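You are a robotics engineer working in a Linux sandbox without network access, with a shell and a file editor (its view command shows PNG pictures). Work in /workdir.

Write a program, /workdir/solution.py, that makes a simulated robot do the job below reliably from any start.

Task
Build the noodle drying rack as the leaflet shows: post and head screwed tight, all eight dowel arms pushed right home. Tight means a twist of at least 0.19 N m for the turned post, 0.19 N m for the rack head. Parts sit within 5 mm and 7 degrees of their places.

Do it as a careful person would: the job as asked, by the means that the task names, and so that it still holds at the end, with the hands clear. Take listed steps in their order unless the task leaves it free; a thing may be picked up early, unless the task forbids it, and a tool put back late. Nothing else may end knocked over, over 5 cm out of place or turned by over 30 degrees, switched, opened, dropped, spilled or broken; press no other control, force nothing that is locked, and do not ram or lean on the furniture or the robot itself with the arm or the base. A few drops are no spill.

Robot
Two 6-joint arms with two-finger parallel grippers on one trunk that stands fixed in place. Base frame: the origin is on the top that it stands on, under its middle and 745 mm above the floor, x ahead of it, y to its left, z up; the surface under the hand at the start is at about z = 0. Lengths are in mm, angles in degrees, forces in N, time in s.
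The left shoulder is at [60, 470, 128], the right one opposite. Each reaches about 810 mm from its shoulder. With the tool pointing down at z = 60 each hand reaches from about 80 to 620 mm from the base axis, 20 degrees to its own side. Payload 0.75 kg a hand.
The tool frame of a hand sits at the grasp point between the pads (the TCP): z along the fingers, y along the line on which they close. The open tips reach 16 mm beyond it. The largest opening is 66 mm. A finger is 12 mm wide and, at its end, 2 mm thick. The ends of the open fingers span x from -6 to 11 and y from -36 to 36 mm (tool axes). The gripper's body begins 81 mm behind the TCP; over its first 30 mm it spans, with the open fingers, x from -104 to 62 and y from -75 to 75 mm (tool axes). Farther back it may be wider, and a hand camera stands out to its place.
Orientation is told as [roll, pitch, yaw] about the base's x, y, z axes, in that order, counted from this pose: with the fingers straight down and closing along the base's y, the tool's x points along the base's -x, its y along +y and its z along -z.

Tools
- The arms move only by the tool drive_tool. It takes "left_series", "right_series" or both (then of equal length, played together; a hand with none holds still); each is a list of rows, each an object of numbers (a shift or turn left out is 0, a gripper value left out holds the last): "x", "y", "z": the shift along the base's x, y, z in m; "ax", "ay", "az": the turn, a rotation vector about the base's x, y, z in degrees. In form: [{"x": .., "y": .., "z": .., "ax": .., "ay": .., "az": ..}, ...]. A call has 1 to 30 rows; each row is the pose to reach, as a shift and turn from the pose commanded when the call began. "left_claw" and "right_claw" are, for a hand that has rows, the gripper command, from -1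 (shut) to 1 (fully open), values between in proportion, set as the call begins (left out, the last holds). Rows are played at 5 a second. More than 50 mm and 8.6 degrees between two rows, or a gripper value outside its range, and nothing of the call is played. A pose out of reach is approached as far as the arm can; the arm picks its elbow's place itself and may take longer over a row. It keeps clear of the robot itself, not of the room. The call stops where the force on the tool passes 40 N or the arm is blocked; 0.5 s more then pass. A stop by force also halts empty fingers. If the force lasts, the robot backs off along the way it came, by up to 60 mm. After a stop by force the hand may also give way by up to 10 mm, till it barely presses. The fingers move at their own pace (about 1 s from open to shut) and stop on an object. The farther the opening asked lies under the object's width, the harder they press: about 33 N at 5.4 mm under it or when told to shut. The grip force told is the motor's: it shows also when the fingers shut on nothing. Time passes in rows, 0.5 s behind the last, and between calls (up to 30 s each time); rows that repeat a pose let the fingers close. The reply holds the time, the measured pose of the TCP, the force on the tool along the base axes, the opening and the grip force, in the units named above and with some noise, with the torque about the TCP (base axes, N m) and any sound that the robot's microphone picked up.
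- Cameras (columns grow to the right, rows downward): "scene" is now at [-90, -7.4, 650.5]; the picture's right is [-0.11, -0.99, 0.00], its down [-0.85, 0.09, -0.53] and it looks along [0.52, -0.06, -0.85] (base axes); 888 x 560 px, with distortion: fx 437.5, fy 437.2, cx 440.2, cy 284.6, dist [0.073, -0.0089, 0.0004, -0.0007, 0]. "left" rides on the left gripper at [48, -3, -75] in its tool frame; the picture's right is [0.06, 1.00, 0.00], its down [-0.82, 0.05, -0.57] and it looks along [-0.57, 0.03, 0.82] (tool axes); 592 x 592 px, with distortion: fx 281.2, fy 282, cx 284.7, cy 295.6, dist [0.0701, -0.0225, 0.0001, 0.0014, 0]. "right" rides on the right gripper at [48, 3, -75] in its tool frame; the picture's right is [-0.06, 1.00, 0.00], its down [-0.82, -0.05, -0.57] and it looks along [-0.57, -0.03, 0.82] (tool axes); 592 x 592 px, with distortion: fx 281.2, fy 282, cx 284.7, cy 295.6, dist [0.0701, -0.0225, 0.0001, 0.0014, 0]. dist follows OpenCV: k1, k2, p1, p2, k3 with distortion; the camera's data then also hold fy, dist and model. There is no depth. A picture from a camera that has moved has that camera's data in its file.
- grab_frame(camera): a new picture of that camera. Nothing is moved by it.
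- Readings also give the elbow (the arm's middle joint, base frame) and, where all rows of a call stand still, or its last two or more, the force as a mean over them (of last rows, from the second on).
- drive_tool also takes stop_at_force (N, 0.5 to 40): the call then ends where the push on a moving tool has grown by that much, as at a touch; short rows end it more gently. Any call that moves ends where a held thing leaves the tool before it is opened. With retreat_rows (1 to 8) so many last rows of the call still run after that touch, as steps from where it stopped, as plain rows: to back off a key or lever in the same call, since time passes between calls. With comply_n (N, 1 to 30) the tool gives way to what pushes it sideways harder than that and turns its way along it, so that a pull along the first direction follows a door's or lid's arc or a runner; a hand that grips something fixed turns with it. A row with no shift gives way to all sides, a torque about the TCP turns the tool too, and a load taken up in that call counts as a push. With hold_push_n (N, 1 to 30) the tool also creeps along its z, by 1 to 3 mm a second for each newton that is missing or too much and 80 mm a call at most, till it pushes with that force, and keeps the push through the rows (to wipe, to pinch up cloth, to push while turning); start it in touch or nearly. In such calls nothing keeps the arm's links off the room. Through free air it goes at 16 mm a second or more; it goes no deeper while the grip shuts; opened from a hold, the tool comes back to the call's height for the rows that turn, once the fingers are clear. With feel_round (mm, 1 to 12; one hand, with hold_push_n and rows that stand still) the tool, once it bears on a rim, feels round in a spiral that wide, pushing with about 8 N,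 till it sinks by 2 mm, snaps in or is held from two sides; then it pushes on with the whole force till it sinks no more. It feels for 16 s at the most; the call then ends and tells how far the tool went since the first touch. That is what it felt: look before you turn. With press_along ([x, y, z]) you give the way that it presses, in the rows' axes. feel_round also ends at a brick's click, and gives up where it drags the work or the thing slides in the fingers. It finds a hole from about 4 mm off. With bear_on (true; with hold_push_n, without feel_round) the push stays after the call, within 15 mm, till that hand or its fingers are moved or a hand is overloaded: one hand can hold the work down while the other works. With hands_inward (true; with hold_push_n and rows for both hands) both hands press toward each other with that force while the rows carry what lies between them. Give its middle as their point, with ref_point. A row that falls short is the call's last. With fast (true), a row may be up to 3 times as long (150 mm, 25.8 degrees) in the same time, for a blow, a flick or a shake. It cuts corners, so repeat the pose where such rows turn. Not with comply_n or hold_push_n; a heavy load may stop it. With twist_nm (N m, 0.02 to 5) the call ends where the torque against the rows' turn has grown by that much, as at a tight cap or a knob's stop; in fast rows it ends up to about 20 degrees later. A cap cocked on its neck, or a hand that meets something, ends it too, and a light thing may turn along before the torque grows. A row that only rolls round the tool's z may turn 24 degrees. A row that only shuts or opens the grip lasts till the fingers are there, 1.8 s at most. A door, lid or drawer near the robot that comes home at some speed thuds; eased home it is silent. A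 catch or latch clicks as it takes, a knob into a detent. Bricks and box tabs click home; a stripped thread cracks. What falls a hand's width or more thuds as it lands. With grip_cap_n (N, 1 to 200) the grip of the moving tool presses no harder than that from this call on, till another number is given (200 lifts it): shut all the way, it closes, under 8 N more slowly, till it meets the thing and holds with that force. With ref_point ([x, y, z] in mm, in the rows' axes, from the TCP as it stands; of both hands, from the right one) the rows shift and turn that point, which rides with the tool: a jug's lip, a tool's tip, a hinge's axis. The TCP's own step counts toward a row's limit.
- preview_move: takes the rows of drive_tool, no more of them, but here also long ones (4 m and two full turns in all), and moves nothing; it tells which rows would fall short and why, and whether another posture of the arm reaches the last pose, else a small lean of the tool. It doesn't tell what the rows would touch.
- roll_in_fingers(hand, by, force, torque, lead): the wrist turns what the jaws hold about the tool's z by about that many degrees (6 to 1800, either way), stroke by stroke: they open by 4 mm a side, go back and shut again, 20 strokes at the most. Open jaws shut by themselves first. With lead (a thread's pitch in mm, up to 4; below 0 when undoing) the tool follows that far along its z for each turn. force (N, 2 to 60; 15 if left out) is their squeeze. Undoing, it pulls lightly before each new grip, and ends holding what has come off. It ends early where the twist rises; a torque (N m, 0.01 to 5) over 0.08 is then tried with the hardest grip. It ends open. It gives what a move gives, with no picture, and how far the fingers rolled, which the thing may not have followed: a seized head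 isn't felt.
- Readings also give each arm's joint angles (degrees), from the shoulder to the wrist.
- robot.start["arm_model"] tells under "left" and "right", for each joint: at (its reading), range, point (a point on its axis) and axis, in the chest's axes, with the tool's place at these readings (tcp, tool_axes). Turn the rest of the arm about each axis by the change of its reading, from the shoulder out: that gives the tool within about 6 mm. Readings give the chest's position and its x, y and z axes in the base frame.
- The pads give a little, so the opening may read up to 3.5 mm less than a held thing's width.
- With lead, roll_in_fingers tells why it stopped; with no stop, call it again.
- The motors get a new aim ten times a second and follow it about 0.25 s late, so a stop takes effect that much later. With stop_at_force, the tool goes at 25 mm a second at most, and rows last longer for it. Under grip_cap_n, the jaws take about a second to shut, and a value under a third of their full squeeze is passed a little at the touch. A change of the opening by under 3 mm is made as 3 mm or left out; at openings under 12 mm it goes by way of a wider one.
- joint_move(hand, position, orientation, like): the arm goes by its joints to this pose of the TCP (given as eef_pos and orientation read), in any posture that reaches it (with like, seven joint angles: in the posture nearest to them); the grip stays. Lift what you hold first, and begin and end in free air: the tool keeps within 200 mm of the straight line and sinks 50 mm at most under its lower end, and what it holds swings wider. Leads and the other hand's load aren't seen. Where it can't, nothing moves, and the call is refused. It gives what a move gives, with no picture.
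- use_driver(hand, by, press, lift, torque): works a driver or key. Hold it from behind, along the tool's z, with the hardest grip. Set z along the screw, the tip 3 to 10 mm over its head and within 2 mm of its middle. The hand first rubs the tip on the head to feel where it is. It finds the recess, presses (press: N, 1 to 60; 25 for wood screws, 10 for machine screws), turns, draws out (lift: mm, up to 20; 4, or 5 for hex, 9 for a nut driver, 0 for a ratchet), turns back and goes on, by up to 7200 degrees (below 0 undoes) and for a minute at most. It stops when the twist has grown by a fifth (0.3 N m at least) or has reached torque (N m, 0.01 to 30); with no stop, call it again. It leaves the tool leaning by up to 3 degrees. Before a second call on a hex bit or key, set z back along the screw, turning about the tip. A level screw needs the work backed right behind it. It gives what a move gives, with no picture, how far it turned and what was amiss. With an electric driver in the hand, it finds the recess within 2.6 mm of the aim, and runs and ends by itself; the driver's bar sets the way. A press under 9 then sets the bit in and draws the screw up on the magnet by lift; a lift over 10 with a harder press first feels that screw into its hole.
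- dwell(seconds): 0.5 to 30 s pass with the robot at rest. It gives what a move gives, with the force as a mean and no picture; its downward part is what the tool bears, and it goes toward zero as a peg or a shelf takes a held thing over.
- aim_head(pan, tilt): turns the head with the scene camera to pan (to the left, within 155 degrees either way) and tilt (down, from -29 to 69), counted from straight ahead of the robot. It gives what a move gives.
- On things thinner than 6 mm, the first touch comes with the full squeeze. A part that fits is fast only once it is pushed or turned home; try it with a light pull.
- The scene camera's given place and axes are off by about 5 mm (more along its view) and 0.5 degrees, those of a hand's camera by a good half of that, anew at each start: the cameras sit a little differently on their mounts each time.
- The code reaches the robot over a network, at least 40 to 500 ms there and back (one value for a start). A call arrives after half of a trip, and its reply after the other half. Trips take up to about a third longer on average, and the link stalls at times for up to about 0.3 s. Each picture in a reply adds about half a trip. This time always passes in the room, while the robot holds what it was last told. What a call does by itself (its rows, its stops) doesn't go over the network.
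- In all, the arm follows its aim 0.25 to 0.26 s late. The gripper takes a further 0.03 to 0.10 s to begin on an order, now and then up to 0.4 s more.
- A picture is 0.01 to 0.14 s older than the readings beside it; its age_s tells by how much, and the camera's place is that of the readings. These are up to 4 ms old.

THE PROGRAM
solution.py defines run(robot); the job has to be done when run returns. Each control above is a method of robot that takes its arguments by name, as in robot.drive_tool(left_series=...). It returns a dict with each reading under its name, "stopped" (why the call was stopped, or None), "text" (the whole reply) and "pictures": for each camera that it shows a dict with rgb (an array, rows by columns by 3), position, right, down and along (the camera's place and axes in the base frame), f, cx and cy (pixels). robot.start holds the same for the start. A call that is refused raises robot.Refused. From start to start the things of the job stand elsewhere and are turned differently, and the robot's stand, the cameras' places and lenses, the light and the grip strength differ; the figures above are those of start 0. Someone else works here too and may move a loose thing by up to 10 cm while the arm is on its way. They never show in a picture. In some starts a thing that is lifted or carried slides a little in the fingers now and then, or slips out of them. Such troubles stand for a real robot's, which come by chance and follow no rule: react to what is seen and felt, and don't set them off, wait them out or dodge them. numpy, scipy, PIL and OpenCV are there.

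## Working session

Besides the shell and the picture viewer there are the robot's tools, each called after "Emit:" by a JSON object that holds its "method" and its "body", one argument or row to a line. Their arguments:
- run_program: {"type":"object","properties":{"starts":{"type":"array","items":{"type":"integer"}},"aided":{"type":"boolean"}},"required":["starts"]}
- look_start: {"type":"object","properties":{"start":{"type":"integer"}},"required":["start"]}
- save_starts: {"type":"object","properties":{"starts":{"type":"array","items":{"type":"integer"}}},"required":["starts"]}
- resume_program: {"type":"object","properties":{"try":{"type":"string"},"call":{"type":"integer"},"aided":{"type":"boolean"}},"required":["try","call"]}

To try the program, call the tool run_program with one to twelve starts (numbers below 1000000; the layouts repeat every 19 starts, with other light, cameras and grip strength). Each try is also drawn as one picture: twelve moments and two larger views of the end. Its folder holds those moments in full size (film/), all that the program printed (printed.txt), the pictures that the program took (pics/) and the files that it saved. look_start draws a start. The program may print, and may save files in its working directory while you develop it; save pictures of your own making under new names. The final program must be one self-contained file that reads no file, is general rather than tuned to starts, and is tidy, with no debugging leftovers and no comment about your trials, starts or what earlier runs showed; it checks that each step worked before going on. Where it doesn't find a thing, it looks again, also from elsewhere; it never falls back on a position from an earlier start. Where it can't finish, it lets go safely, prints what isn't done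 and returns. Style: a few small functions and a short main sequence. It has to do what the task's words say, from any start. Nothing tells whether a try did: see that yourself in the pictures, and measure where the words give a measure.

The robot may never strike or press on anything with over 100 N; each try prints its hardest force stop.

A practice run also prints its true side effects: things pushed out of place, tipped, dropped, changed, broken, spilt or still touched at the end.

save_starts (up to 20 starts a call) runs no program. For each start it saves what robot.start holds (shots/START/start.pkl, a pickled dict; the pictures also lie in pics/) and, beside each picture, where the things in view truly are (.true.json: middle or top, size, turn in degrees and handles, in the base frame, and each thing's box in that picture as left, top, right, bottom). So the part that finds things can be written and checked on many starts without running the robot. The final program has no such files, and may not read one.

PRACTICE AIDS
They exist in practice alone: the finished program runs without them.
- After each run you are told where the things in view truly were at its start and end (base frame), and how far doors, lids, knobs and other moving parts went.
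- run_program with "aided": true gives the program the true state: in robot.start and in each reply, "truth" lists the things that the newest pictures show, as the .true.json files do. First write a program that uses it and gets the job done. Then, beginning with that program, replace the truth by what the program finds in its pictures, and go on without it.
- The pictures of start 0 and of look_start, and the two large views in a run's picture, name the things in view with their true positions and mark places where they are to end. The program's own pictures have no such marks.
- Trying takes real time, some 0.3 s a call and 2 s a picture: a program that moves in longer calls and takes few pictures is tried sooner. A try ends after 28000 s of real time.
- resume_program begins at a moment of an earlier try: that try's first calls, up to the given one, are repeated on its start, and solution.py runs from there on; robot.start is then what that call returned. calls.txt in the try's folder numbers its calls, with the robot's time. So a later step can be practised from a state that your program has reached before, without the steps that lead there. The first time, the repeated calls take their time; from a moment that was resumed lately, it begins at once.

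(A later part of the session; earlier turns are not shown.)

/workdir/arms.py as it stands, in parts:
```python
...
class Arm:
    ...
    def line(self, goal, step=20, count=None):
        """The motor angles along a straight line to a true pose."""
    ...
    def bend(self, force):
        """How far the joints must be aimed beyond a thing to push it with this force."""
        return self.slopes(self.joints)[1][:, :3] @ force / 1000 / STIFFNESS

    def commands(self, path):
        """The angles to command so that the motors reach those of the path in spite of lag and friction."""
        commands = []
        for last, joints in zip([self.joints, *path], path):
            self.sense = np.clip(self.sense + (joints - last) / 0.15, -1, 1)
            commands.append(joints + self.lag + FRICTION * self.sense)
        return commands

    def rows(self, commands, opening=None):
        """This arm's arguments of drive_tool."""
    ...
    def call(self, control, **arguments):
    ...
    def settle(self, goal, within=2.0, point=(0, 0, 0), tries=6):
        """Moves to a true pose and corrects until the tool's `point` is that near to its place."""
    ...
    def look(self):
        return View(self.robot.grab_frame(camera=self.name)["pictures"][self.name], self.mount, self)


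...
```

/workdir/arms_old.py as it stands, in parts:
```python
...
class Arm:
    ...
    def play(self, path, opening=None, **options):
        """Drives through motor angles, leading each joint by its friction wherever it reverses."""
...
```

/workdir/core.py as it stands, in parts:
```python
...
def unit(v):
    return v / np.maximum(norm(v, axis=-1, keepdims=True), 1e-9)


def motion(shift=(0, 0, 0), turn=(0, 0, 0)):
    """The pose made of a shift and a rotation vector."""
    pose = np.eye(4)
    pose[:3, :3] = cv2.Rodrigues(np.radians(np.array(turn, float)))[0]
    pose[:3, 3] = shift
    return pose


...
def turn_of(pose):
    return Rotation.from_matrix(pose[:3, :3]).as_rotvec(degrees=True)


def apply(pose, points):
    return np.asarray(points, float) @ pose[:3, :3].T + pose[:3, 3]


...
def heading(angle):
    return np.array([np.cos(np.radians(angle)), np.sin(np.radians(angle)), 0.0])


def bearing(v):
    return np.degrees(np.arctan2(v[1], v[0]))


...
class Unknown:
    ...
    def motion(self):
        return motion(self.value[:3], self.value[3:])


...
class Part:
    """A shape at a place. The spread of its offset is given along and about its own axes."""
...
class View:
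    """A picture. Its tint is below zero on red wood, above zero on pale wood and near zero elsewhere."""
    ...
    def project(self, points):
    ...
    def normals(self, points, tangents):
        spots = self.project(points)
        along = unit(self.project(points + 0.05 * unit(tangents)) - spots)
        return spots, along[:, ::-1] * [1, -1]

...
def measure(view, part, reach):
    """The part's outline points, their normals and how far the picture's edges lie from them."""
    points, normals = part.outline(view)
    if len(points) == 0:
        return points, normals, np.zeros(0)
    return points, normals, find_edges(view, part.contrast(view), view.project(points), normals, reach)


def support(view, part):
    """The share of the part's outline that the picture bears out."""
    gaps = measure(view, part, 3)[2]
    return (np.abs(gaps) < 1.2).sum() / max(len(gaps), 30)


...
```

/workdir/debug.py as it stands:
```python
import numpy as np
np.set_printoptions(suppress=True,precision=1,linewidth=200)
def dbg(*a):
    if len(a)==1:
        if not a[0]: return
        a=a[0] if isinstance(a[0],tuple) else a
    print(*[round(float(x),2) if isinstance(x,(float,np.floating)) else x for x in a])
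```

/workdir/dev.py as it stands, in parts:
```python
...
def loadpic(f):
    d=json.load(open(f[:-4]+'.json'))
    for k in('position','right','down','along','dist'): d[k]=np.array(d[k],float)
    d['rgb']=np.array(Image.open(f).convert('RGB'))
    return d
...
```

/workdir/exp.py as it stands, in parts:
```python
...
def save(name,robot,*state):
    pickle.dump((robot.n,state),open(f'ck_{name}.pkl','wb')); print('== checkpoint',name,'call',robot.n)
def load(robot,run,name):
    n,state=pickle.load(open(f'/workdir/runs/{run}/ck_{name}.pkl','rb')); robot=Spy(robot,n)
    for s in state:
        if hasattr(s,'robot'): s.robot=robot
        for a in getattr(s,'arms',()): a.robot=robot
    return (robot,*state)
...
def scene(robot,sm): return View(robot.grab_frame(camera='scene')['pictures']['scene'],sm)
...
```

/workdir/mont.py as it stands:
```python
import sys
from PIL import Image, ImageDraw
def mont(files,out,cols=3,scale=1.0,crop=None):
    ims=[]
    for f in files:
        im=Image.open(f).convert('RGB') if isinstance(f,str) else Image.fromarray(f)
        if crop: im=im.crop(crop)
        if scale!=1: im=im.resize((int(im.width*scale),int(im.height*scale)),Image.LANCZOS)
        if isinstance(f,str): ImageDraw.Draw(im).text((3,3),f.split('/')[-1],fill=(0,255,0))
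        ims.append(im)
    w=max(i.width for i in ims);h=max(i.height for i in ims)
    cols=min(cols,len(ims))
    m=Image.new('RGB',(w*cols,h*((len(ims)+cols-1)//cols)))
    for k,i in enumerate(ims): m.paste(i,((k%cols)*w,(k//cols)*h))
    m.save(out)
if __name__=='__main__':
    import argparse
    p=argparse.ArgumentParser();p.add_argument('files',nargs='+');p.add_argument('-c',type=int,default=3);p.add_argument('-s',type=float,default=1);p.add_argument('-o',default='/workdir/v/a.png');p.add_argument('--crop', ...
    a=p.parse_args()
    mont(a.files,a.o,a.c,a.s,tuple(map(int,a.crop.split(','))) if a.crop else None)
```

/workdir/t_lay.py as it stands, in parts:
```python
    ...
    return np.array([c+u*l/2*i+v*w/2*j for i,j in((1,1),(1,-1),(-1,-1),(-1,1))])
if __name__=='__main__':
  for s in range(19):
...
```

View /workdir/v/a.png

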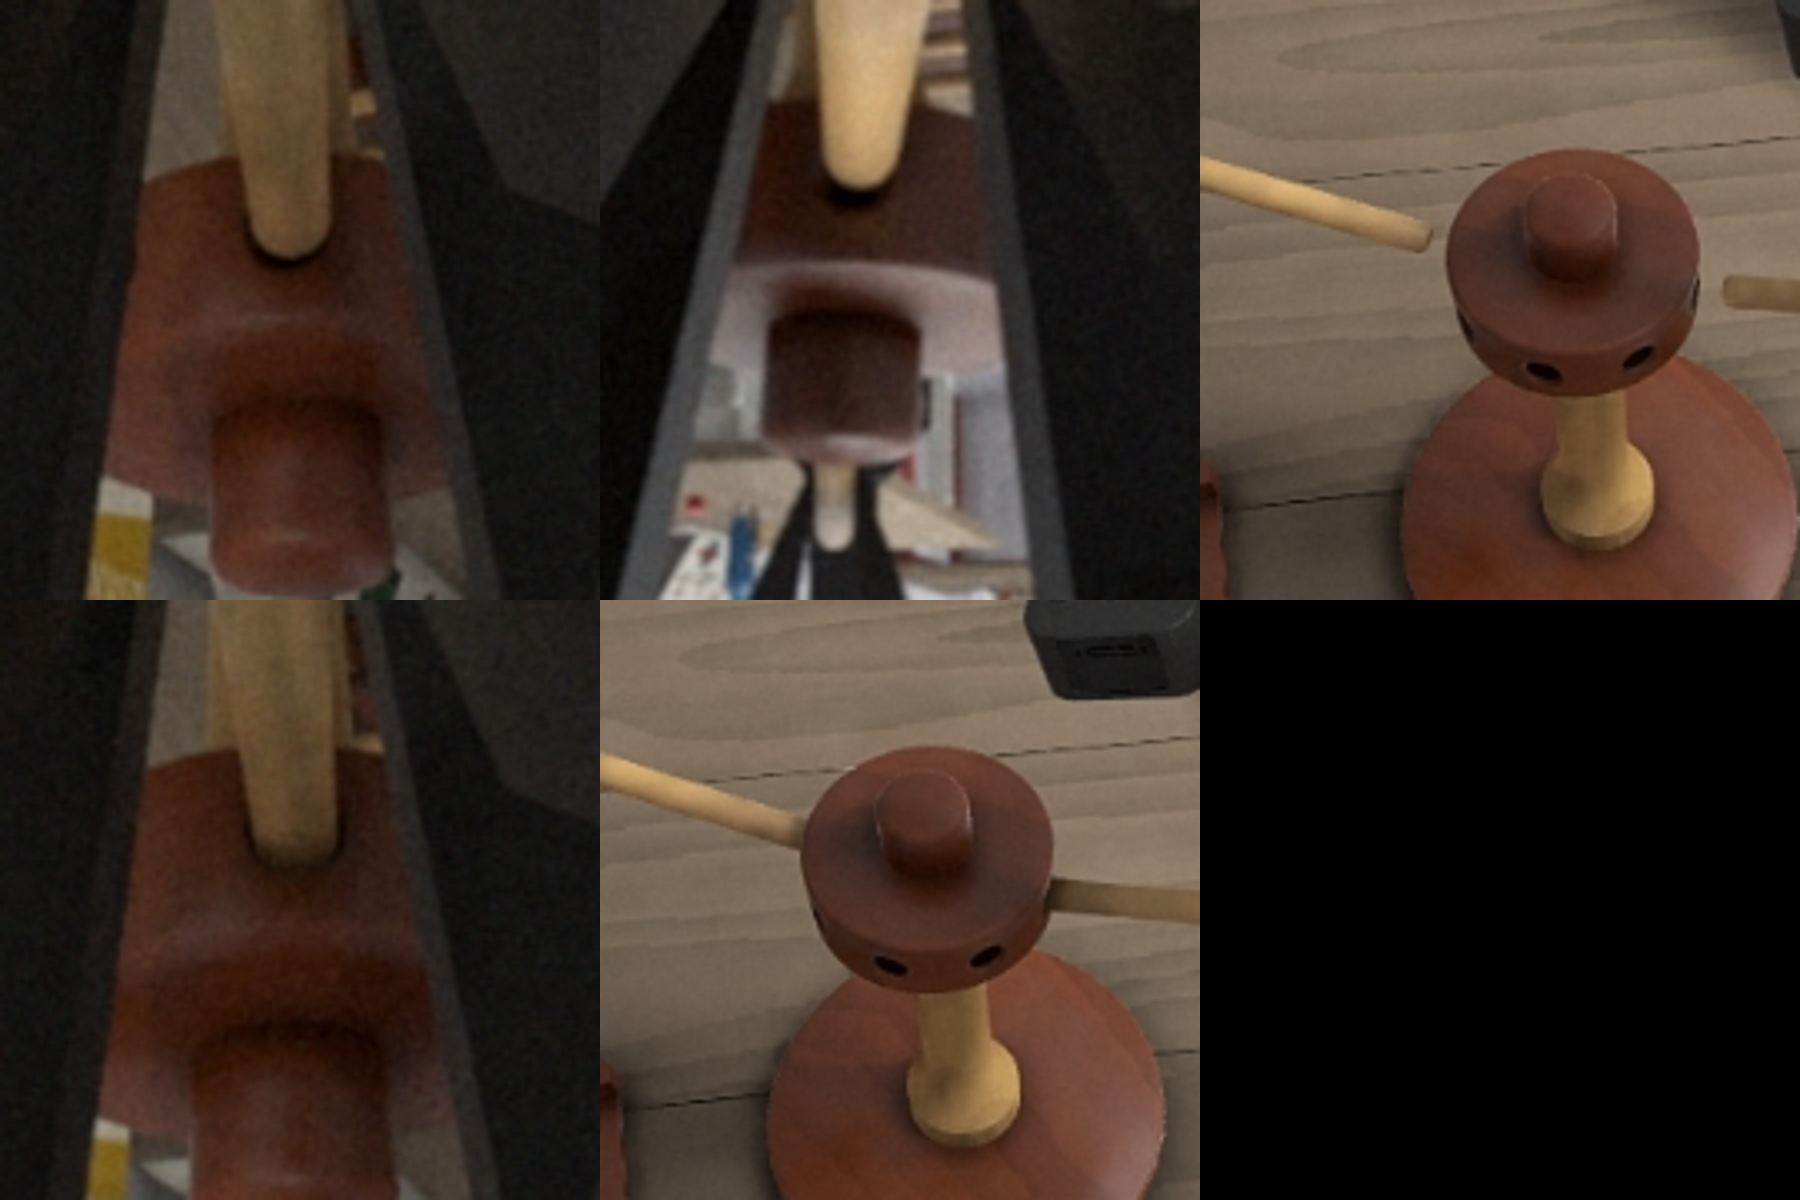

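```bash
cd /workdir; ls runs/016_start0/ runs/016_start0/film; cat runs/016_start0/pics/287_scene.json; ls shots/0 shots/0/pics; cat shots/0/pics/000_scene.true.json | head -c 3000
```

```text
runs/016_start0/:
calls.txt
ck_front.pkl
film
film.png
pics
printed.txt
solution.py

runs/016_start0/film:
00_264s.png
01_279s.png
02_313s.png
03_330s.png
04_348s.png
05_371s.png
06_412s.png
07_412s.png
08_435s.png
09_462s.png
10_483s.png
11_483s.png
{"position": [-90.0, -7.4, 650.5], "right": [-0.1061, -0.9944, 0.0], "down": [-0.8462, 0.0903, -0.5251], "along": [0.5221, -0.0557, -0.851], "f": 437.5, "cx": 440.2, "cy": 284.6, "fy": 437.2, "dist": [0.073, -0.0089, 0.0004, -0.0007, 0], "model": "radial", "age_s": 0.055}shots/0:
pics
start.pkl

shots/0/pics:
000_left.json
000_left.png
000_left.true.json
000_right.json
000_right.png
000_right.true.json
000_scene.json
000_scene.png
000_scene.true.json
{"time_s": 0.0, "things": [{"name": "noodle rack foot", "centre": [260.0, 13.0, 20.0], "size": [190.0, 190.0, 40.0], "yaw": 165.0, "tilt": 0, "foot_top_z": [0.0, 40.0], "box": [349, 262, 465, 367]}, {"name": "dowel arm", "centre": [190.0, 326.0, 20.0], "size": [150.0, 12.0, 12.0], "yaw": 6.0, "tilt": 10, "foot_top_z": [13.0, 27.0], "box": [190, 326, 207, 423]}, {"name": "dowel arm", "centre": [195.0, 283.0, 20.0], "size": [150.0, 12.0, 12.0], "yaw": 6.0, "tilt": 10, "foot_top_z": [13.0, 27.0], "box": [224, 320, 236, 416]}, {"name": "dowel arm", "centre": [200.0, 241.0, 20.0], "size": [150.0, 12.0, 12.0], "yaw": 6.0, "tilt": 10, "foot_top_z": [13.0, 27.0], "box": [255, 314, 265, 408]}, {"name": "dowel arm", "centre": [205.0, 196.0, 20.0], "size": [150.0, 12.0, 12.0], "yaw": 6.0, "tilt": 10, "foot_top_z": [13.0, 27.0], "box": [284, 309, 298, 401]}, {"name": "dowel arm", "centre": [168.0, -180.0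, 20.0], "size": [150.0, 12.0, 12.0], "yaw": 1.0, "tilt": 10, "foot_top_z": [13.0, 27.0], "box": [520, 304, 553, 396]}, {"name": "dowel arm", "centre": [169.0, -223.0, 20.0], "size": [150.0, 12.0, 12.0], "yaw": 1.0, "tilt": 10, "foot_top_z": [13.0, 27.0], "box": [547, 301, 582, 393]}, {"name": "dowel arm", "centre": [170.0, -266.0, 20.0], "size": [150.0, 12.0, 12.0], "yaw": 1.0, "tilt": 10, "foot_top_z": [13.0, 27.0], "box": [572, 298, 610, 389]}, {"name": "dowel arm", "centre": [171.0, -309.0, 20.0], "size": [150.0, 12.0, 12.0], "yaw": 1.0, "tilt": 10, "foot_top_z": [13.0, 27.0], "box": [598, 295, 639, 385]}, {"name": "turned post", "centre": [453.0, 318.0, 23.0], "size": [52.0, 52.0, 189.0], "yaw": 85.0, "tilt": 92, "foot_top_z": [-7.0, 53.0], "box": [173, 213, 287, 245]}, {"name": "rack head", "centre": [327.0, -314.0, 28.0], "size": [90.0, 90.0, 55.0], "yaw": -118.0, "tilt": 0, "foot_top_z": [0.0, 55.0], "box": [562, 232, 620, 283]}, {"name": "rack leaflet", "centre": [524.0, -404.0, 133.0], "size": [420.0, 193.0, 265.0], "yaw": -90.0, "tilt": 0, "foot_top_z": [0.0, 265.0], "box": [492, 16, 779, 224]}, {"name": "dowel rest", "centre": [170.0, -246.0, 10.0], "size": [170.0, 112.0, 20.0], "yaw": -89.0, "tilt": 0, "foot_top_z": [0.0, 20.0], "box": [513, 304, 645, 389]}, {"name": "dowel rest", "centre": [198.0, 261.0, 10.0], "size": [170.0, 112.0, 20.0], "yaw": -84.0, "tilt": 0, "foot_top_z": [0.0, 20.0], "box": [182, 318, 309, 416]}]}
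```

```bash
cd /workdir; cat > t_dow.py <<'E'
import os; os.environ['OMP_NUM_THREADS']='1'
from exp import *
from dev import loadpic
from PIL import Image, ImageDraw
class Dummy: start=None; Refused=None
robot,L,R,sm,parts,hL,hR,GL,GR=load(Dummy(),'016_start0','front')
P='runs/016_start0/pics/'
vs=View(loadpic(P+'287_scene.png'),sm); vl=View(loadpic(P+'286_left.png'),L.mount,L); vr=View(loadpic(P+'266_right.png'),R.mount,R)
class Holes:
    def __init__(s,head): s.head=head; s.unknowns=head.unknowns
    @property
    def pose(s): return s.head.pose
    def mouth(s,k): return s.pose@motion(turn=Z*45*k)@motion([42.2,0,16.3],-Y*100)
    def outline(s,view):
        ring=np.array([heading(a) for a in range(0,360,15)]); P=[];T=[]
        for k in range(8):
            m=s.mouth(k)
            if unit(m[:3,3]-view.pose[:3,3])@m[:3,2]>0.4:
                P.append(apply(m,ring*6.1)); T.append(np.cross(Z,ring)@m[:3,:3].T)
        P=np.concatenate(P);T=np.concatenate(T)
        spots,n=view.normals(P,T)
        return P,n
    def contrast(s,view): return -view.light*0.3
head=Part(HEAD,motion([218.2,-5.1,202],Z*71),[5,5,.3,.2,.2,4]); H=Holes(head)
dl=Part(DOWEL,L.pose@hL,[3,3,5,3,3,.01]); dr=Part(DOWEL,R.pose@hR,[3,3,5,3,3,.01])
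def draw(v,parts,box,S):
    im=Image.fromarray(v.rgb.astype(np.uint8)).crop(box).resize(((box[2]-box[0])*S,(box[3]-box[1])*S),Image.BICUBIC); d=ImageDraw.Draw(im)
    for p in parts:
        pts,n,g=measure(v,p,3); sp=v.project(pts)
        for s,nn,gg in zip(sp,n,g):
            q=(s+.5-box[:2])*S; d.ellipse([q[0]-1,q[1]-1,q[0]+1,q[1]+1],fill=(0,255,0) if abs(gg)<1.2 else (255,0,255))
            if gg==gg: r=q+nn*gg*S; d.line([*q,*r],fill=(0,255,255))
    return im
if __name__=='__main__':
    fit([vs],[head,H],reaches=(5,3,2,2)); print(head.pose[:3,3],head.offset.value)
    for name,a,v,d,k in(('L',L,vl,dl,0),('R',R,vr,dr,4)):
        def rep(t): 
            m=inv(H.mouth(k)); print(name,t,'tip',apply(m,d.at(150)),'ax',(m[:3,:3]@d.axis*57.3)[:2],d.offset.value,v.play.value,support(v,d),support(vs,d),'ends',d.at(0)[2],d.at(150)[2])
        rep('prior'); fit([v],[d],reaches=(8,5,3,2)); rep('hand'); fit([v,vs],[d],reaches=(5,3,2,2)); rep('both');  fit([v,vs],[d],[v.play],reaches=(5,3,2,2)); rep('play')
    M=Image.new('RGB',(1900,1200))
    M.paste(draw(vl,[dl,H,head],(200,90,360,450),3),(0,0)); M.paste(draw(vr,[dr,H,head],(200,90,360,480),3),(480,0)); M.paste(draw(vs,[dr,dl,H,head],(260,190,560,330),3),(960,0))
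    M.save('v/a.png')
E
python t_dow.py
```

```text
[217.9  -4.2 202. ] [ 0.8  0.6  0.  -0.  -0.  -0.1]
L prior tip [ -0.3  -0.8 -12.9] ax [-0.  -0.1] [0. 0. 0. 0. 0. 0.] [0. 0. 0. 0. 0. 0.] 0.028169014084507043 0.37755102040816324 ends 246.43325405065406 220.26670137497723
L hand tip [ -2.1   0.8 -10.2] ax [-0.1  0.4] [ 1.8 -0.2  2.7  0.5  0.  -0. ] [0. 0. 0. 0. 0. 0.] 0.41148325358851673 0.009900990099009901 ends 244.2103209758544 217.99429210071153
L both tip [  1.2   0.5 -10.5] ax [0.8 0.2] [ 0.8 -0.6  2.4  0.3 -0.9  0. ] [0. 0. 0. 0. 0. 0.] 0.2985781990521327 0.32 ends 245.22216474207053 221.27933466477776
L play tip [ -1.   -0.7 -11.6] ax [-0.7  0. ] [-1.1  0.3  1.3  0.1  0.7 -0. ] [-0.2  1.1 -0.7 -0.1 -0.1 -0.1] 0.3523809523809524 0.35 ends 247.24503447987416 219.32149831672177
R prior tip [  2.4   0.2 -16.5] ax [ 0.3 -0.2] [0. 0. 0. 0. 0. 0.] [0. 0. 0. 0. 0. 0.] 0.15289256198347106 0.5098039215686274 ends 248.69920974514696 223.5375562561937
R hand tip [  1.9  -0.5 -16.6] ax [ 0.6 -0.2] [ 1.3  0.6 -0.1 -0.  -0.3 -0. ] [0. 0. 0. 0. 0. 0.] 0.46502057613168724 0.5445544554455446 ends 247.40264649478365 223.02600905129702
R both tip [  2.6  -0.4 -18.8] ax [ 0.9 -0.2] [ 1.3  0.6 -2.3  0.  -0.6 -0. ] [0. 0. 0. 0. 0. 0.] 0.40711462450592883 0.49019607843137253 ends 247.83663400905897 224.09626761594347
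R play tip [  2.1  -0.2 -16.6] ax [ 0.6 -0.2] [ 1.1  0.3 -0.1 -0.  -0.3 -0. ] [-0.1 -0.3 -0.2  0.   0.   0. ] 0.4567901234567901 0.46078431372549017 ends 247.63461657273714 223.23413067815846
```

View /workdir/v/a.png

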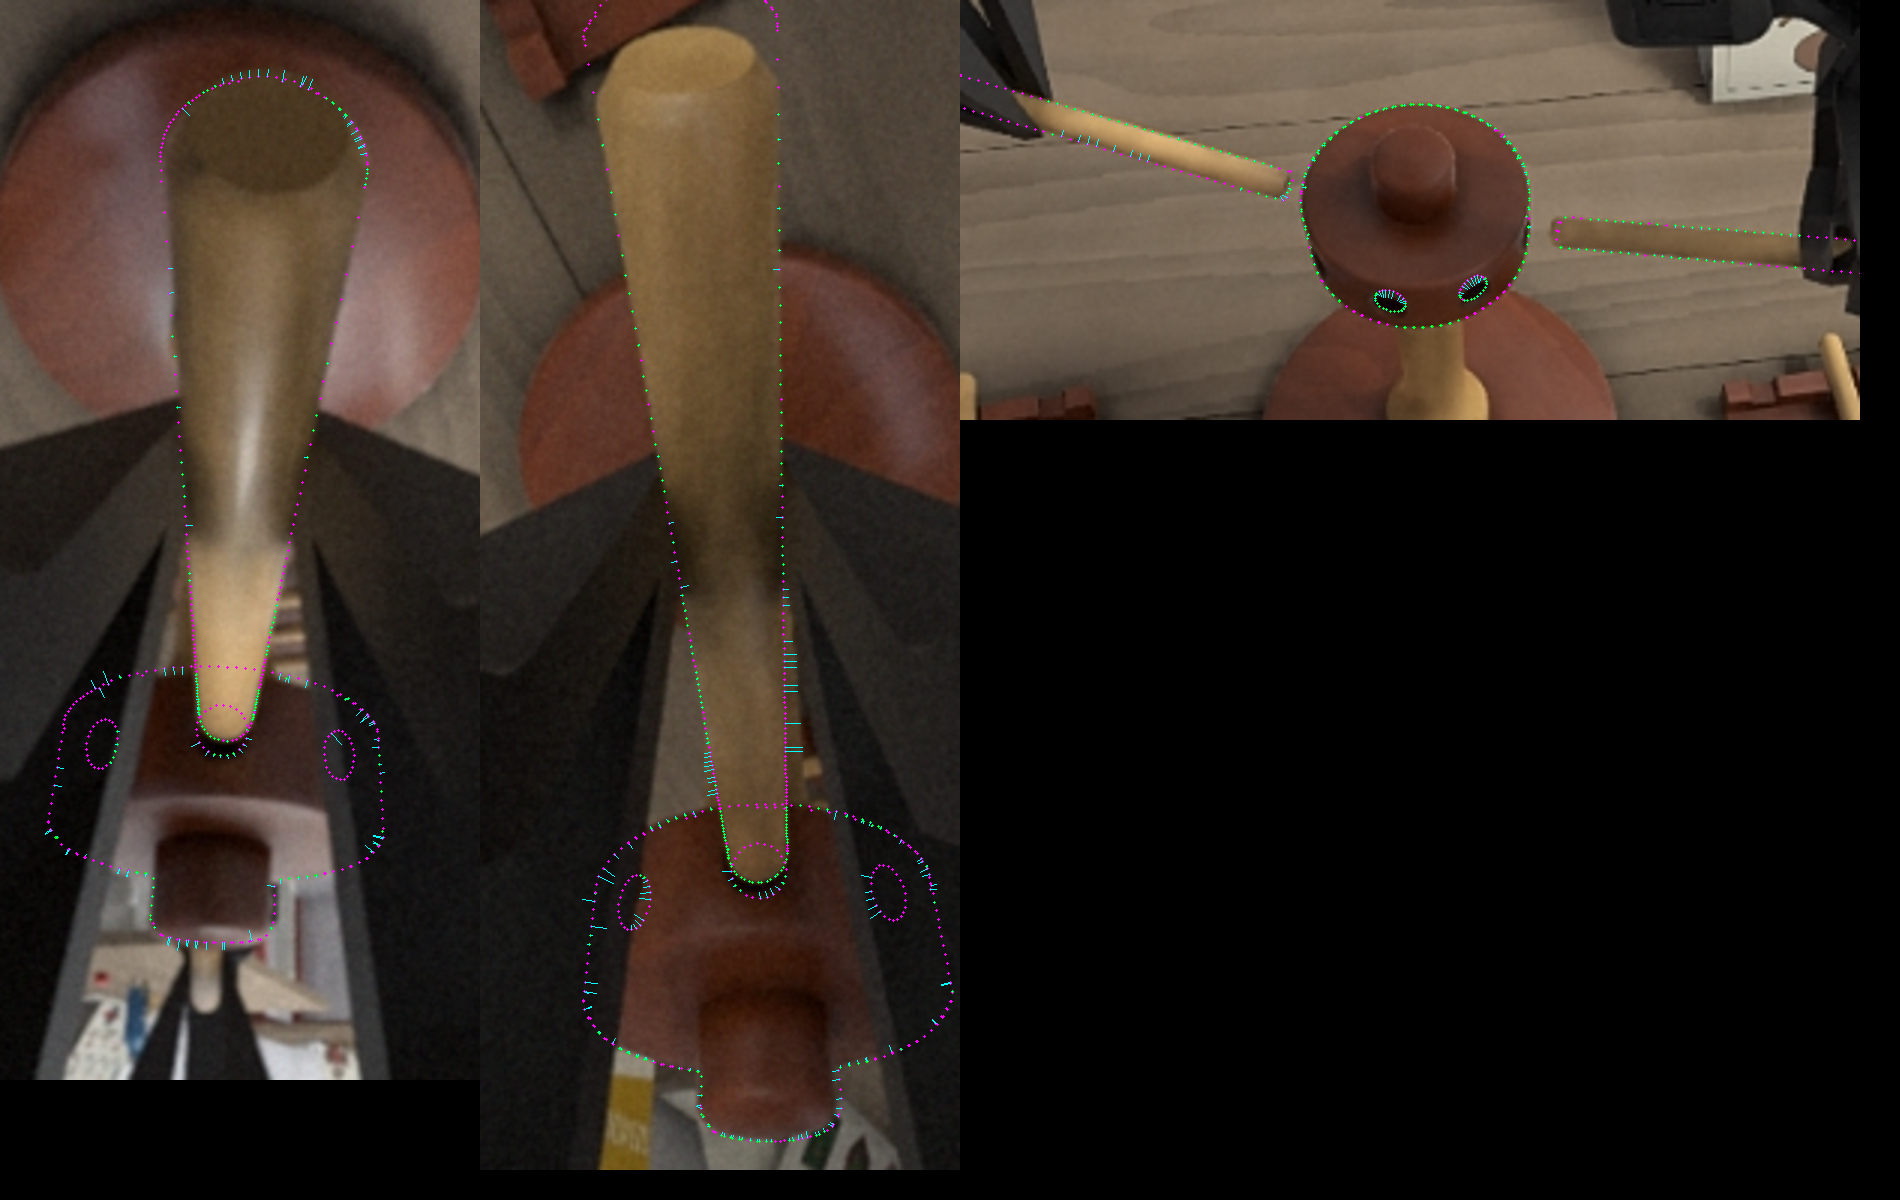

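```bash
cd /workdir; python -c "
from PIL import Image
ims=[]
for n,box in (('252_right',(10,90,160,240)),('252_right',(200,80,350,230)),('275_left',(440,100,590,250)),('246_right',(180,0,330,150)),('270_left',(240,140,390,290)),('246_right',(180,200,330,350))):
    im=Image.open(f'runs/016_start0/pics/{n}.png').crop(box).resize((600,600),Image.BICUBIC); ims.append(im)
M=Image.new('RGB',(1800,1200))
for i,im in enumerate(ims): M.paste(im,(i%3*600,i//3*600))
M.save('v/a.png')"
```

```text
(no output)
```

View /workdir/v/a.png

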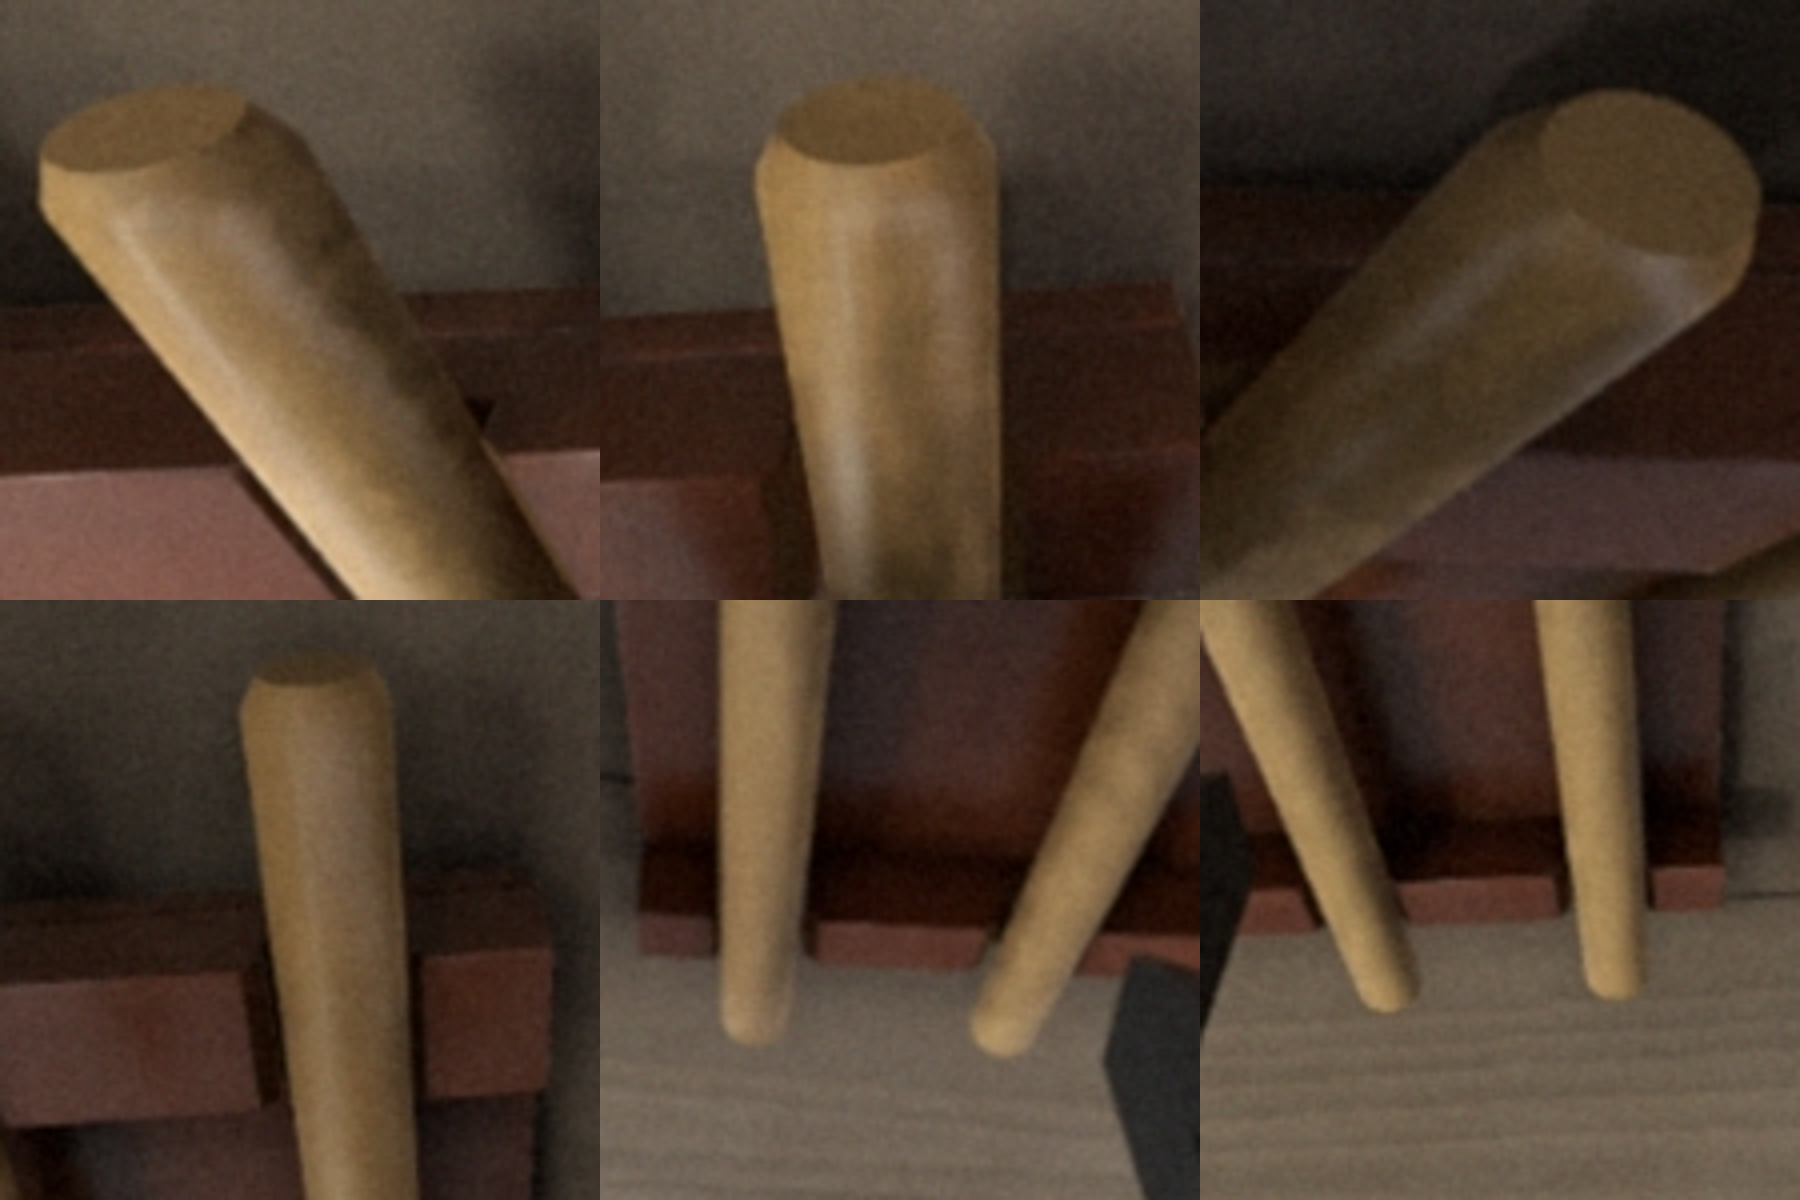

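```bash
cd /workdir; sed -i 's/^DOWEL = .*/DOWEL = Shape("dowel", 1, [(4.5, 0), (6, 3), (6, 147), (4.5, 150)])/' core.py; sed -i 's/fit(\[v\],\[d\],reaches=(8,5,3,2))/fit([v],[d],reaches=(20,14,8,5,3,2))/' t_dow.py; python t_dow.py
```

```text
[217.9  -4.2 202. ] [ 0.8  0.6  0.  -0.  -0.  -0.1]
L prior tip [ -0.3  -0.8 -12.9] ax [-0.  -0.1] [0. 0. 0. 0. 0. 0.] [0. 0. 0. 0. 0. 0.] 0.04040404040404041 0.3548387096774194 ends 246.43325405065406 220.26670137497723
L hand tip [ -1.    0.6 -12.3] ax [-0.5  0.2] [-0.4 -0.6  0.6  0.3  0.4  0. ] [0. 0. 0. 0. 0. 0.] 0.4329896907216495 0.32978723404255317 ends 246.71404736683976 219.47264060112005
L both tip [  1.2   0.6 -12.3] ax [0.4 0.2] [-0.3 -0.6  0.6  0.3 -0.5 -0. ] [0. 0. 0. 0. 0. 0.] 0.41116751269035534 0.3723404255319149 ends 246.6274877015535 221.63860624394647
L play tip [ -0.4  -0.4 -12.5] ax [-0.5  0.2] [-1.   0.4  0.4  0.3  0.5 -0. ] [-0.3  1.  -0.5 -0.  -0.1 -0.1] 0.40414507772020725 0.3723404255319149 ends 247.38731717673627 220.05982229110816
R prior tip [  2.4   0.2 -16.5] ax [ 0.3 -0.2] [0. 0. 0. 0. 0. 0.] [0. 0. 0. 0. 0. 0.] 0.17446808510638298 0.5306122448979592 ends 248.69920974514696 223.5375562561937
R hand tip [  1.9  -0.5 -14.4] ax [ 0.1 -0.2] [-0.   0.7  2.1  0.   0.2 -0. ] [0. 0. 0. 0. 0. 0.] 0.504424778761062 0.5454545454545454 ends 248.3578400310257 222.68371267759082
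R both tip [  2.   -0.5 -14.4] ax [ 0.1 -0.1] [-0.1  0.7  2.1  0.   0.2 -0. ] [0. 0. 0. 0. 0. 0.] 0.5330396475770925 0.5555555555555556 ends 248.48776935723382 222.7357386788337
R play tip [  2.   -0.3 -14.4] ax [ 0.2 -0.1] [ 0.1  0.5  2.1  0.   0.2 -0. ] [ 0.1 -0.2 -0.1  0.  -0.   0. ] 0.5154185022026432 0.5050505050505051 ends 248.29220311258467 222.7399222280787
```

```bash
cd /workdir; cat >> exp.py <<'E'
def dow(robot):
    T=robot.last.get('truth',[])
    ds=[t for t in T if t['name']=='dowel arm' and t['centre'][2]>100]
    hd=[t for t in T if t['name']=='rack head']
    if not hd: return
    print('     head',hd[0]['centre'],hd[0]['yaw'],hd[0]['tilt'],' | '.join('r %.1f az %.1f z %d pitch %.1f yaw %d'%(norm((d:=np.array(t['centre'])-hd[0]['centre'])[:2]),bearing(d),t['centre'][2],np.degrees(np.arcsin((t['foot_top_z'][1]-t['foot_top_z'][0]-13.7)/150)),t['yaw']) for t in ds))
def both(pairs,**o):
    n=max(len(c) for a,c in pairs); args={}
    for a,c in pairs: args.update(a.rows(list(c)+[c[-1]]*(n-len(c))))
    return a.call('drive_tool',**args,**o)
E
cat > solution.py <<'E'
import sys; sys.path.insert(0,'/workdir')
from exp import *
def run(robot):
    robot,L,R,sm,parts,hL,hR,GL,GR=load(robot,'016_start0','front')
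    held={L:hL@motion([1.0,0,.5],[0,0,0]),R:hR@motion([-1.4,.5,2.1])}
    c=np.array([217.9,-4.2,0])
    G={a:motion(c+heading(az)*42.2+Z*218.3,Z*(az+180))@motion(turn=Y*100)@motion(-Z*150) for a,az in((L,71),(R,-109))}
    tip={a:apply(held[a],Z*150) for a in G}
    at=lambda a: apply(inv(G[a])@a.pose,tip[a])-Z*150
    goal=lambda a,s: G[a]@motion(Z*s)@inv(held[a])
    scene(robot,sm)
    for a in G: a.settle(goal(a,-8),1,tip[a])
    def rep(t):
        for a in G: print(t,a.name,'tip',at(a),'rot',turn_of(inv(G[a])@a.pose@held[a]),'F',G[a][:3,:3].T@a.force,'w',a.width)
        dow(robot); print('    ',[l for l in robot.last['text'].split('\n') if 'sound' in l or 'hear' in l])
    rep('pre')
    for s in(-2,4,8):
        both([(a,a.commands(a.line(goal(a,s),count=3))) for a in G]); rep(s)
    for F in(3,6,9,12,15,18,21,24,27,30):
        s=np.mean([at(a)[2] for a in G])
        both([(a,a.commands(a.line(goal(a,s+1),count=2)+a.bend(G[a][:3,2]*F))) for a in G]); rep(f'F{F}')
        if F in(12,21,30): L.look(); R.look(); scene(robot,sm)
E
```

```text
(no output)
```

Emit:
{"method": "resume_program", "body": {
  "try": "016_start0",
  "call": 247,
  "aided": true
}}

```text
start 0: the program crashed; ended at 495 s after 28 calls; force stops 0; side effects: nr arm is still touched; nr arm is still touched; picture: runs/017_start0/film.png
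truly, at the start (base frame, mm): noodle rack foot middle [260.0, 13.0, 20.0], turned 165.0 degrees; dowel arm middle [190.0, 326.0, 20.0], turned 6.0 degrees; dowel arm middle [195.0, 283.0, 20.0], turned 6.0 degrees; dowel arm middle [200.0, 241.0, 20.0], turned 6.0 degrees; dowel arm middle [205.0, 196.0, 20.0], turned 6.0 degrees; dowel arm middle [168.0, -180.0, 20.0], turned 1.0 degrees; dowel arm middle [169.0, -223.0, 20.0], turned 1.0 degrees; dowel arm middle [170.0, -266.0, 20.0], turned 1.0 degrees; dowel arm middle [171.0, -309.0, 20.0], turned 1.0 degrees; turned post middle [453.0, 318.0, 23.0], turned 85.0 degrees; rack head middle [327.0, -314.0, 28.0], turned -118.0 degrees; rack leaflet middle [524.0, -404.0, 133.0], turned -90.0 degrees; dowel rest middle [170.0, -246.0, 10.0], turned -89.0 degrees; dowel rest middle [198.0, 261.0, 10.0], turned -84.0 degrees
truly, at the end (base frame, mm): noodle rack foot middle [201.0, -21.0, 20.0], turned -150.0 degrees; dowel arm middle [191.0, 325.0, 20.0], turned 6.0 degrees; dowel arm middle [195.0, 282.0, 20.0], turned 6.0 degrees; dowel arm middle [200.0, 239.0, 20.0], turned 6.0 degrees; dowel arm middle [226.0, 82.0, 257.0], turned -105.0 degrees; dowel arm middle [175.0, -121.0, 221.0], turned 73.0 degrees; dowel arm middle [169.0, -222.0, 20.0], turned 1.0 degrees; dowel arm middle [170.0, -265.0, 20.0], turned 1.0 degrees; dowel arm middle [171.0, -308.0, 20.0], turned 1.0 degrees; turned post middle [201.0, -22.0, 121.0], turned -147.0 degrees; rack head middle [201.0, -22.0, 229.0], turned 78.0 degrees; dowel rest middle [170.0, -244.0, 10.0], turned -89.0 degrees; dowel rest middle [197.0, 260.0, 10.0], turned -84.0 degrees
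. ] F [  7.5   1.  -25.4] w 10.8
     head [210.0, -6.0, 229.0] 67.0 0 r 116.1 az 69.8 z 234 pitch 15.2 yaw -107 | r 111.6 az -108.3 z 230 pitch 10.9 yaw 74
     []
F18 left tip [-12.4  -9.6  26.1] rot [ 0.4 -2.7 -0.9] F [ -0.3  -4.6 -24.5] w 10.8
F18 right tip [ 0.3  3.5 12.7] rot [-1.  -0.3  0. ] F [  6.3   1.  -24.3] w 10.6
     head [210.0, -7.0, 229.0] 67.0 0 r 115.7 az 71.9 z 238 pitch 18.4 yaw -105 | r 110.4 az -107.9 z 230 pitch 10.5 yaw 74
     []
F21 left tip [-18.6 -13.2  38.9] rot [ 0.7 -3.6 -1. ] F [ -2.   -2.2 -25.7] w 10.3
F21 right tip [-0.6  3.6 22.9] rot [-0.9 -0.8  0. ] F [  6.9   0.8 -24.7] w 10.8
     head [210.0, -6.0, 229.0] 68.0 0 r 110.7 az 73.2 z 246 pitch 25.0 yaw -104 | r 111.3 az -107.8 z 229 pitch 10.1 yaw 74
     []
F24 left tip [-25.6 -20.6  56.8] rot [ 1.7 -4.5 -0.7] F [ -3.5  -0.7 -26. ] w 9.4
F24 right tip [-0.7  1.8 37.6] rot [-0.7 -1.  -0. ] F [ 10.    1.6 -26.4] w 10.6
     head [209.0, -7.0, 229.0] 74.0 0 r 101.6 az 76.9 z 261 pitch 39.9 yaw -104 | r 109.5 az -106.4 z 226 pitch 7.8 yaw 74
     []
   ! stopped in row 2 (left hand): the arm was blocked; the commanded pose is now the measured one
F27 left tip [-24.5 -24.4  70.8] rot [ 2.2 -4.8 -1.4] F [-2.6  8.9  7.1] w 9.6
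F27 right tip [ 0.2  4.5 52.6] rot [-1.7 -1.3 -0.5] F [-7.2  0.1 12.4] w 10.6
     head [201.0, -22.0, 229.0] 78.0 0 r 107.0 az 76.5 z 258 pitch 39.4 yaw -105 | r 102.4 az -104.7 z 221 pitch 3.6 yaw 73
     []
Traceback (most recent call last):
  File "solution.py", line 21, in run
    both([(a,a.commands(a.line(goal(a,s+1),count=2)+a.bend(G[a][:3,2]*F))) for a in G]); rep(f'F{F}')
    ~~~~^^^^^^^^^^^^^^^^^^^^^^^^^^^^^^^^^^^^^^^^^^^^^^^^^^^^^^^^^^^^^^^^^^^^^^^^^^^^^^^
  File "/workdir/exp.py", line 62, in both
    return a.call('drive_tool',**args,**o)
           ~~~~~~^^^^^^^^^^^^^^^^^^^^^^^^^
  File "/workdir/arms.py", line 115, in call
    reply = getattr(self.robot, control)(**arguments)
  File "/workdir/exp.py", line 9, in g
    s.n+=1; r=f(**a); s.last=r; return r
              ~^^^^^
Refused: row 1 steps farther than a row can; nothing moved
```

```bash
cd /workdir; cat runs/017_start0/printed.txt | head -60; ls runs/017_start0/pics | tail -20; python mont.py $(ls runs/017_start0/pics/*.png | tail -6) -c 3 -s 0.7
```

```text
  settle left 5 [-0.8  0.6  0.6]
  settle right 2 [ 0.4  0.7 -0.3]
pre left tip [-0.7 -0.7 -8.6] rot [-0.1 -0.1 -0.2] F [ 2.  -2.   0.8] w 10.3
pre right tip [ 0.1 -0.1 -7.2] rot [-0.1  0.2 -0.1] F [ 5.9  0.3 -6.7] w 10.3
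     head [216.0, -4.0, 229.0] 71.0 0 r 125.9 az 71.0 z 233 pitch 10.5 yaw -109 | r 123.0 az -109.5 z 232 pitch 9.7 yaw 71
     []
-2 left tip [ 2.2  0.5 -2.4] rot [ 0.   0.3 -0.1] F [ 2.9 -6.5 -2.8] w 10.3
-2 right tip [-0.2 -0.5 -3.7] rot [-0.1 -0.   0.2] F [  5.4   0.9 -10.3] w 10.3
     head [216.0, -3.0, 229.0] 70.0 0 r 118.9 az 70.3 z 229 pitch 10.9 yaw -109 | r 119.5 az -109.0 z 232 pitch 9.3 yaw 71
     []
4 left tip [ 5.   4.4 -3.9] rot [-0.2  0.9  0.3] F [ 3.4 -8.3 -9.4] w 10.6
4 right tip [ 2.   1.9 -0.5] rot [-0.7  0.5  0.1] F [  8.1  -0.1 -17.2] w 10.3
     head [215.0, 0.0, 229.0] 68.0 0 r 117.5 az 68.0 z 228 pitch 10.5 yaw -111 | r 119.5 az -109.0 z 231 pitch 8.5 yaw 73
     []
8 left tip [ 7.6  7.5 -5.3] rot [-0.2  1.5  0.9] F [  3.6  -8.5 -14. ] w 10.8
8 right tip [3.9 3.9 2.1] rot [-0.9  0.9  0.1] F [  7.6   1.4 -20.1] w 10.3
     head [214.0, 2.0, 229.0] 67.0 0 r 119.1 az 66.2 z 227 pitch 10.1 yaw -113 | r 119.5 az -109.0 z 230 pitch 7.8 yaw 73
     []
F3 left tip [ 0.5  3.6 -3.2] rot [-0.2  0.3  0.6] F [-3.   8.4 -4.7] w 10.6
F3 right tip [-3.7  3.5 -0.4] rot [-0.9 -0.3  0.2] F [-5.8  1.1  6.1] w 10.3
     head [214.0, 0.0, 229.0] 67.0 0 r 117.9 az 67.6 z 231 pitch 12.8 yaw -110 | r 118.6 az -109.2 z 234 pitch 10.9 yaw 73
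     []
F6 left tip [-0.   3.2 -3. ] rot [-0.2  0.1  0.6] F [ -4.8   6.  -10.6] w 10.6
F6 right tip [-2.6  3.4 -0.6] rot [-0.8 -0.5  0.1] F [-6.7  1.1 -4.6] w 10.3
     head [214.0, 0.0, 229.0] 67.0 0 r 117.5 az 68.0 z 231 pitch 12.8 yaw -110 | r 119.5 az -109.0 z 233 pitch 10.5 yaw 73
     []
F9 left tip [-0.1  3.1 -2.5] rot [-0.3 -0.1  0.5] F [ -5.    1.  -17.1] w 10.6
F9 right tip [-2.6  3.4 -0.6] rot [-0.8 -0.5  0.1] F [  1.3   1.  -15.2] w 10.3
     head [214.0, 0.0, 229.0] 67.0 0 r 117.5 az 68.0 z 230 pitch 12.4 yaw -110 | r 119.5 az -109.0 z 233 pitch 10.5 yaw 73
     []
F12 left tip [-3.3 -4.4  6.9] rot [ 0.4 -1.  -0.1] F [  1.9  -5.3 -18.2] w 10.6
F12 right tip [-2.6  3.1  1.2] rot [-0.8 -0.7  0.3] F [  6.1   1.1 -17. ] w 10.6
     head [210.0, -7.0, 229.0] 67.0 0 r 117.4 az 69.6 z 231 pitch 13.2 yaw -108 | r 110.7 az -108.4 z 232 pitch 12.0 yaw 74
     []
F15 left tip [-7.9 -6.5 15.7] rot [ 0.7 -1.9 -0.4] F [  3.1  -4.7 -22. ] w 10.6
F15 right tip [-0.1  3.2  5.2] rot [-1.  -0.3  0. ] F [  7.5   1.  -25.4] w 10.8
     head [210.0, -6.0, 229.0] 67.0 0 r 116.1 az 69.8 z 234 pitch 15.2 yaw -107 | r 111.6 az -108.3 z 230 pitch 10.9 yaw 74
     []
F18 left tip [-12.4  -9.6  26.1] rot [ 0.4 -2.7 -0.9] F [ -0.3  -4.6 -24.5] w 10.8
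F18 right tip [ 0.3  3.5 12.7] rot [-1.  -0.3  0. ] F [  6.3   1.  -24.3] w 10.6
     head [210.0, -7.0, 229.0] 67.0 0 r 115.7 az 71.9 z 238 pitch 18.4 yaw -105 | r 110.4 az -107.9 z 230 pitch 10.5 yaw 74
     []
F21 left tip [-18.6 -13.2  38.9] rot [ 0.7 -3.6 -1. ] F [ -2.   -2.2 -25.7] w 10.3
F21 right tip [-0.6  3.6 22.9] rot [-0.9 -0.8  0. ] F [  6.9   0.8 -24.7] w 10.8
     head [210.0, -6.0, 229.0] 68.0 0 r 110.7 az 73.2 z 246 pitch 25.0 yaw -104 | r 111.3 az -107.8 z 229 pitch 10.1 yaw 74
     []
F24 left tip [-25.6 -20.6  56.8] rot [ 1.7 -4.5 -0.7] F [ -3.5  -0.7 -26. ] w 9.4
F24 right tip [-0.7  1.8 37.6] rot [-0.7 -1.  -0. ] F [ 10.    1.6 -26.4] w 10.6
     head [209.0, -7.0, 229.0] 74.0 0 r 101.6 az 76.9 z 261 pitch 39.9 yaw -104 | r 109.5 az -106.4 z 226 pitch 7.8 yaw 74
     []
   ! stopped in row 2 (left hand): the arm was blocked; the commanded pose is now the measured one
F27 left tip [-24.5 -24.4  70.8] rot [ 2.2 -4.8 -1.4] F [-2.6  8.9  7.1] w 9.6
F27 right tip [ 0.2  4.5 52.6] rot [-1.7 -1.3 -0.5] F [-7.2  0.1 12.4] w 10.6
     head [201.0, -22.0, 229.0] 78.0 0 r 107.0 az 76.5 z 258 pitch 39.4 yaw -105 | r 102.4 az -104.7 z 221 pitch 3.6 yaw 73
     []
Traceback (most recent call last):
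291_scene.json
291_scene.png
307_left.json
307_left.png
308_right.json
308_right.png
309_scene.json
309_scene.png
313_left.json
313_left.png
314_right.json
314_right.png
315_scene.json
315_scene.png
```

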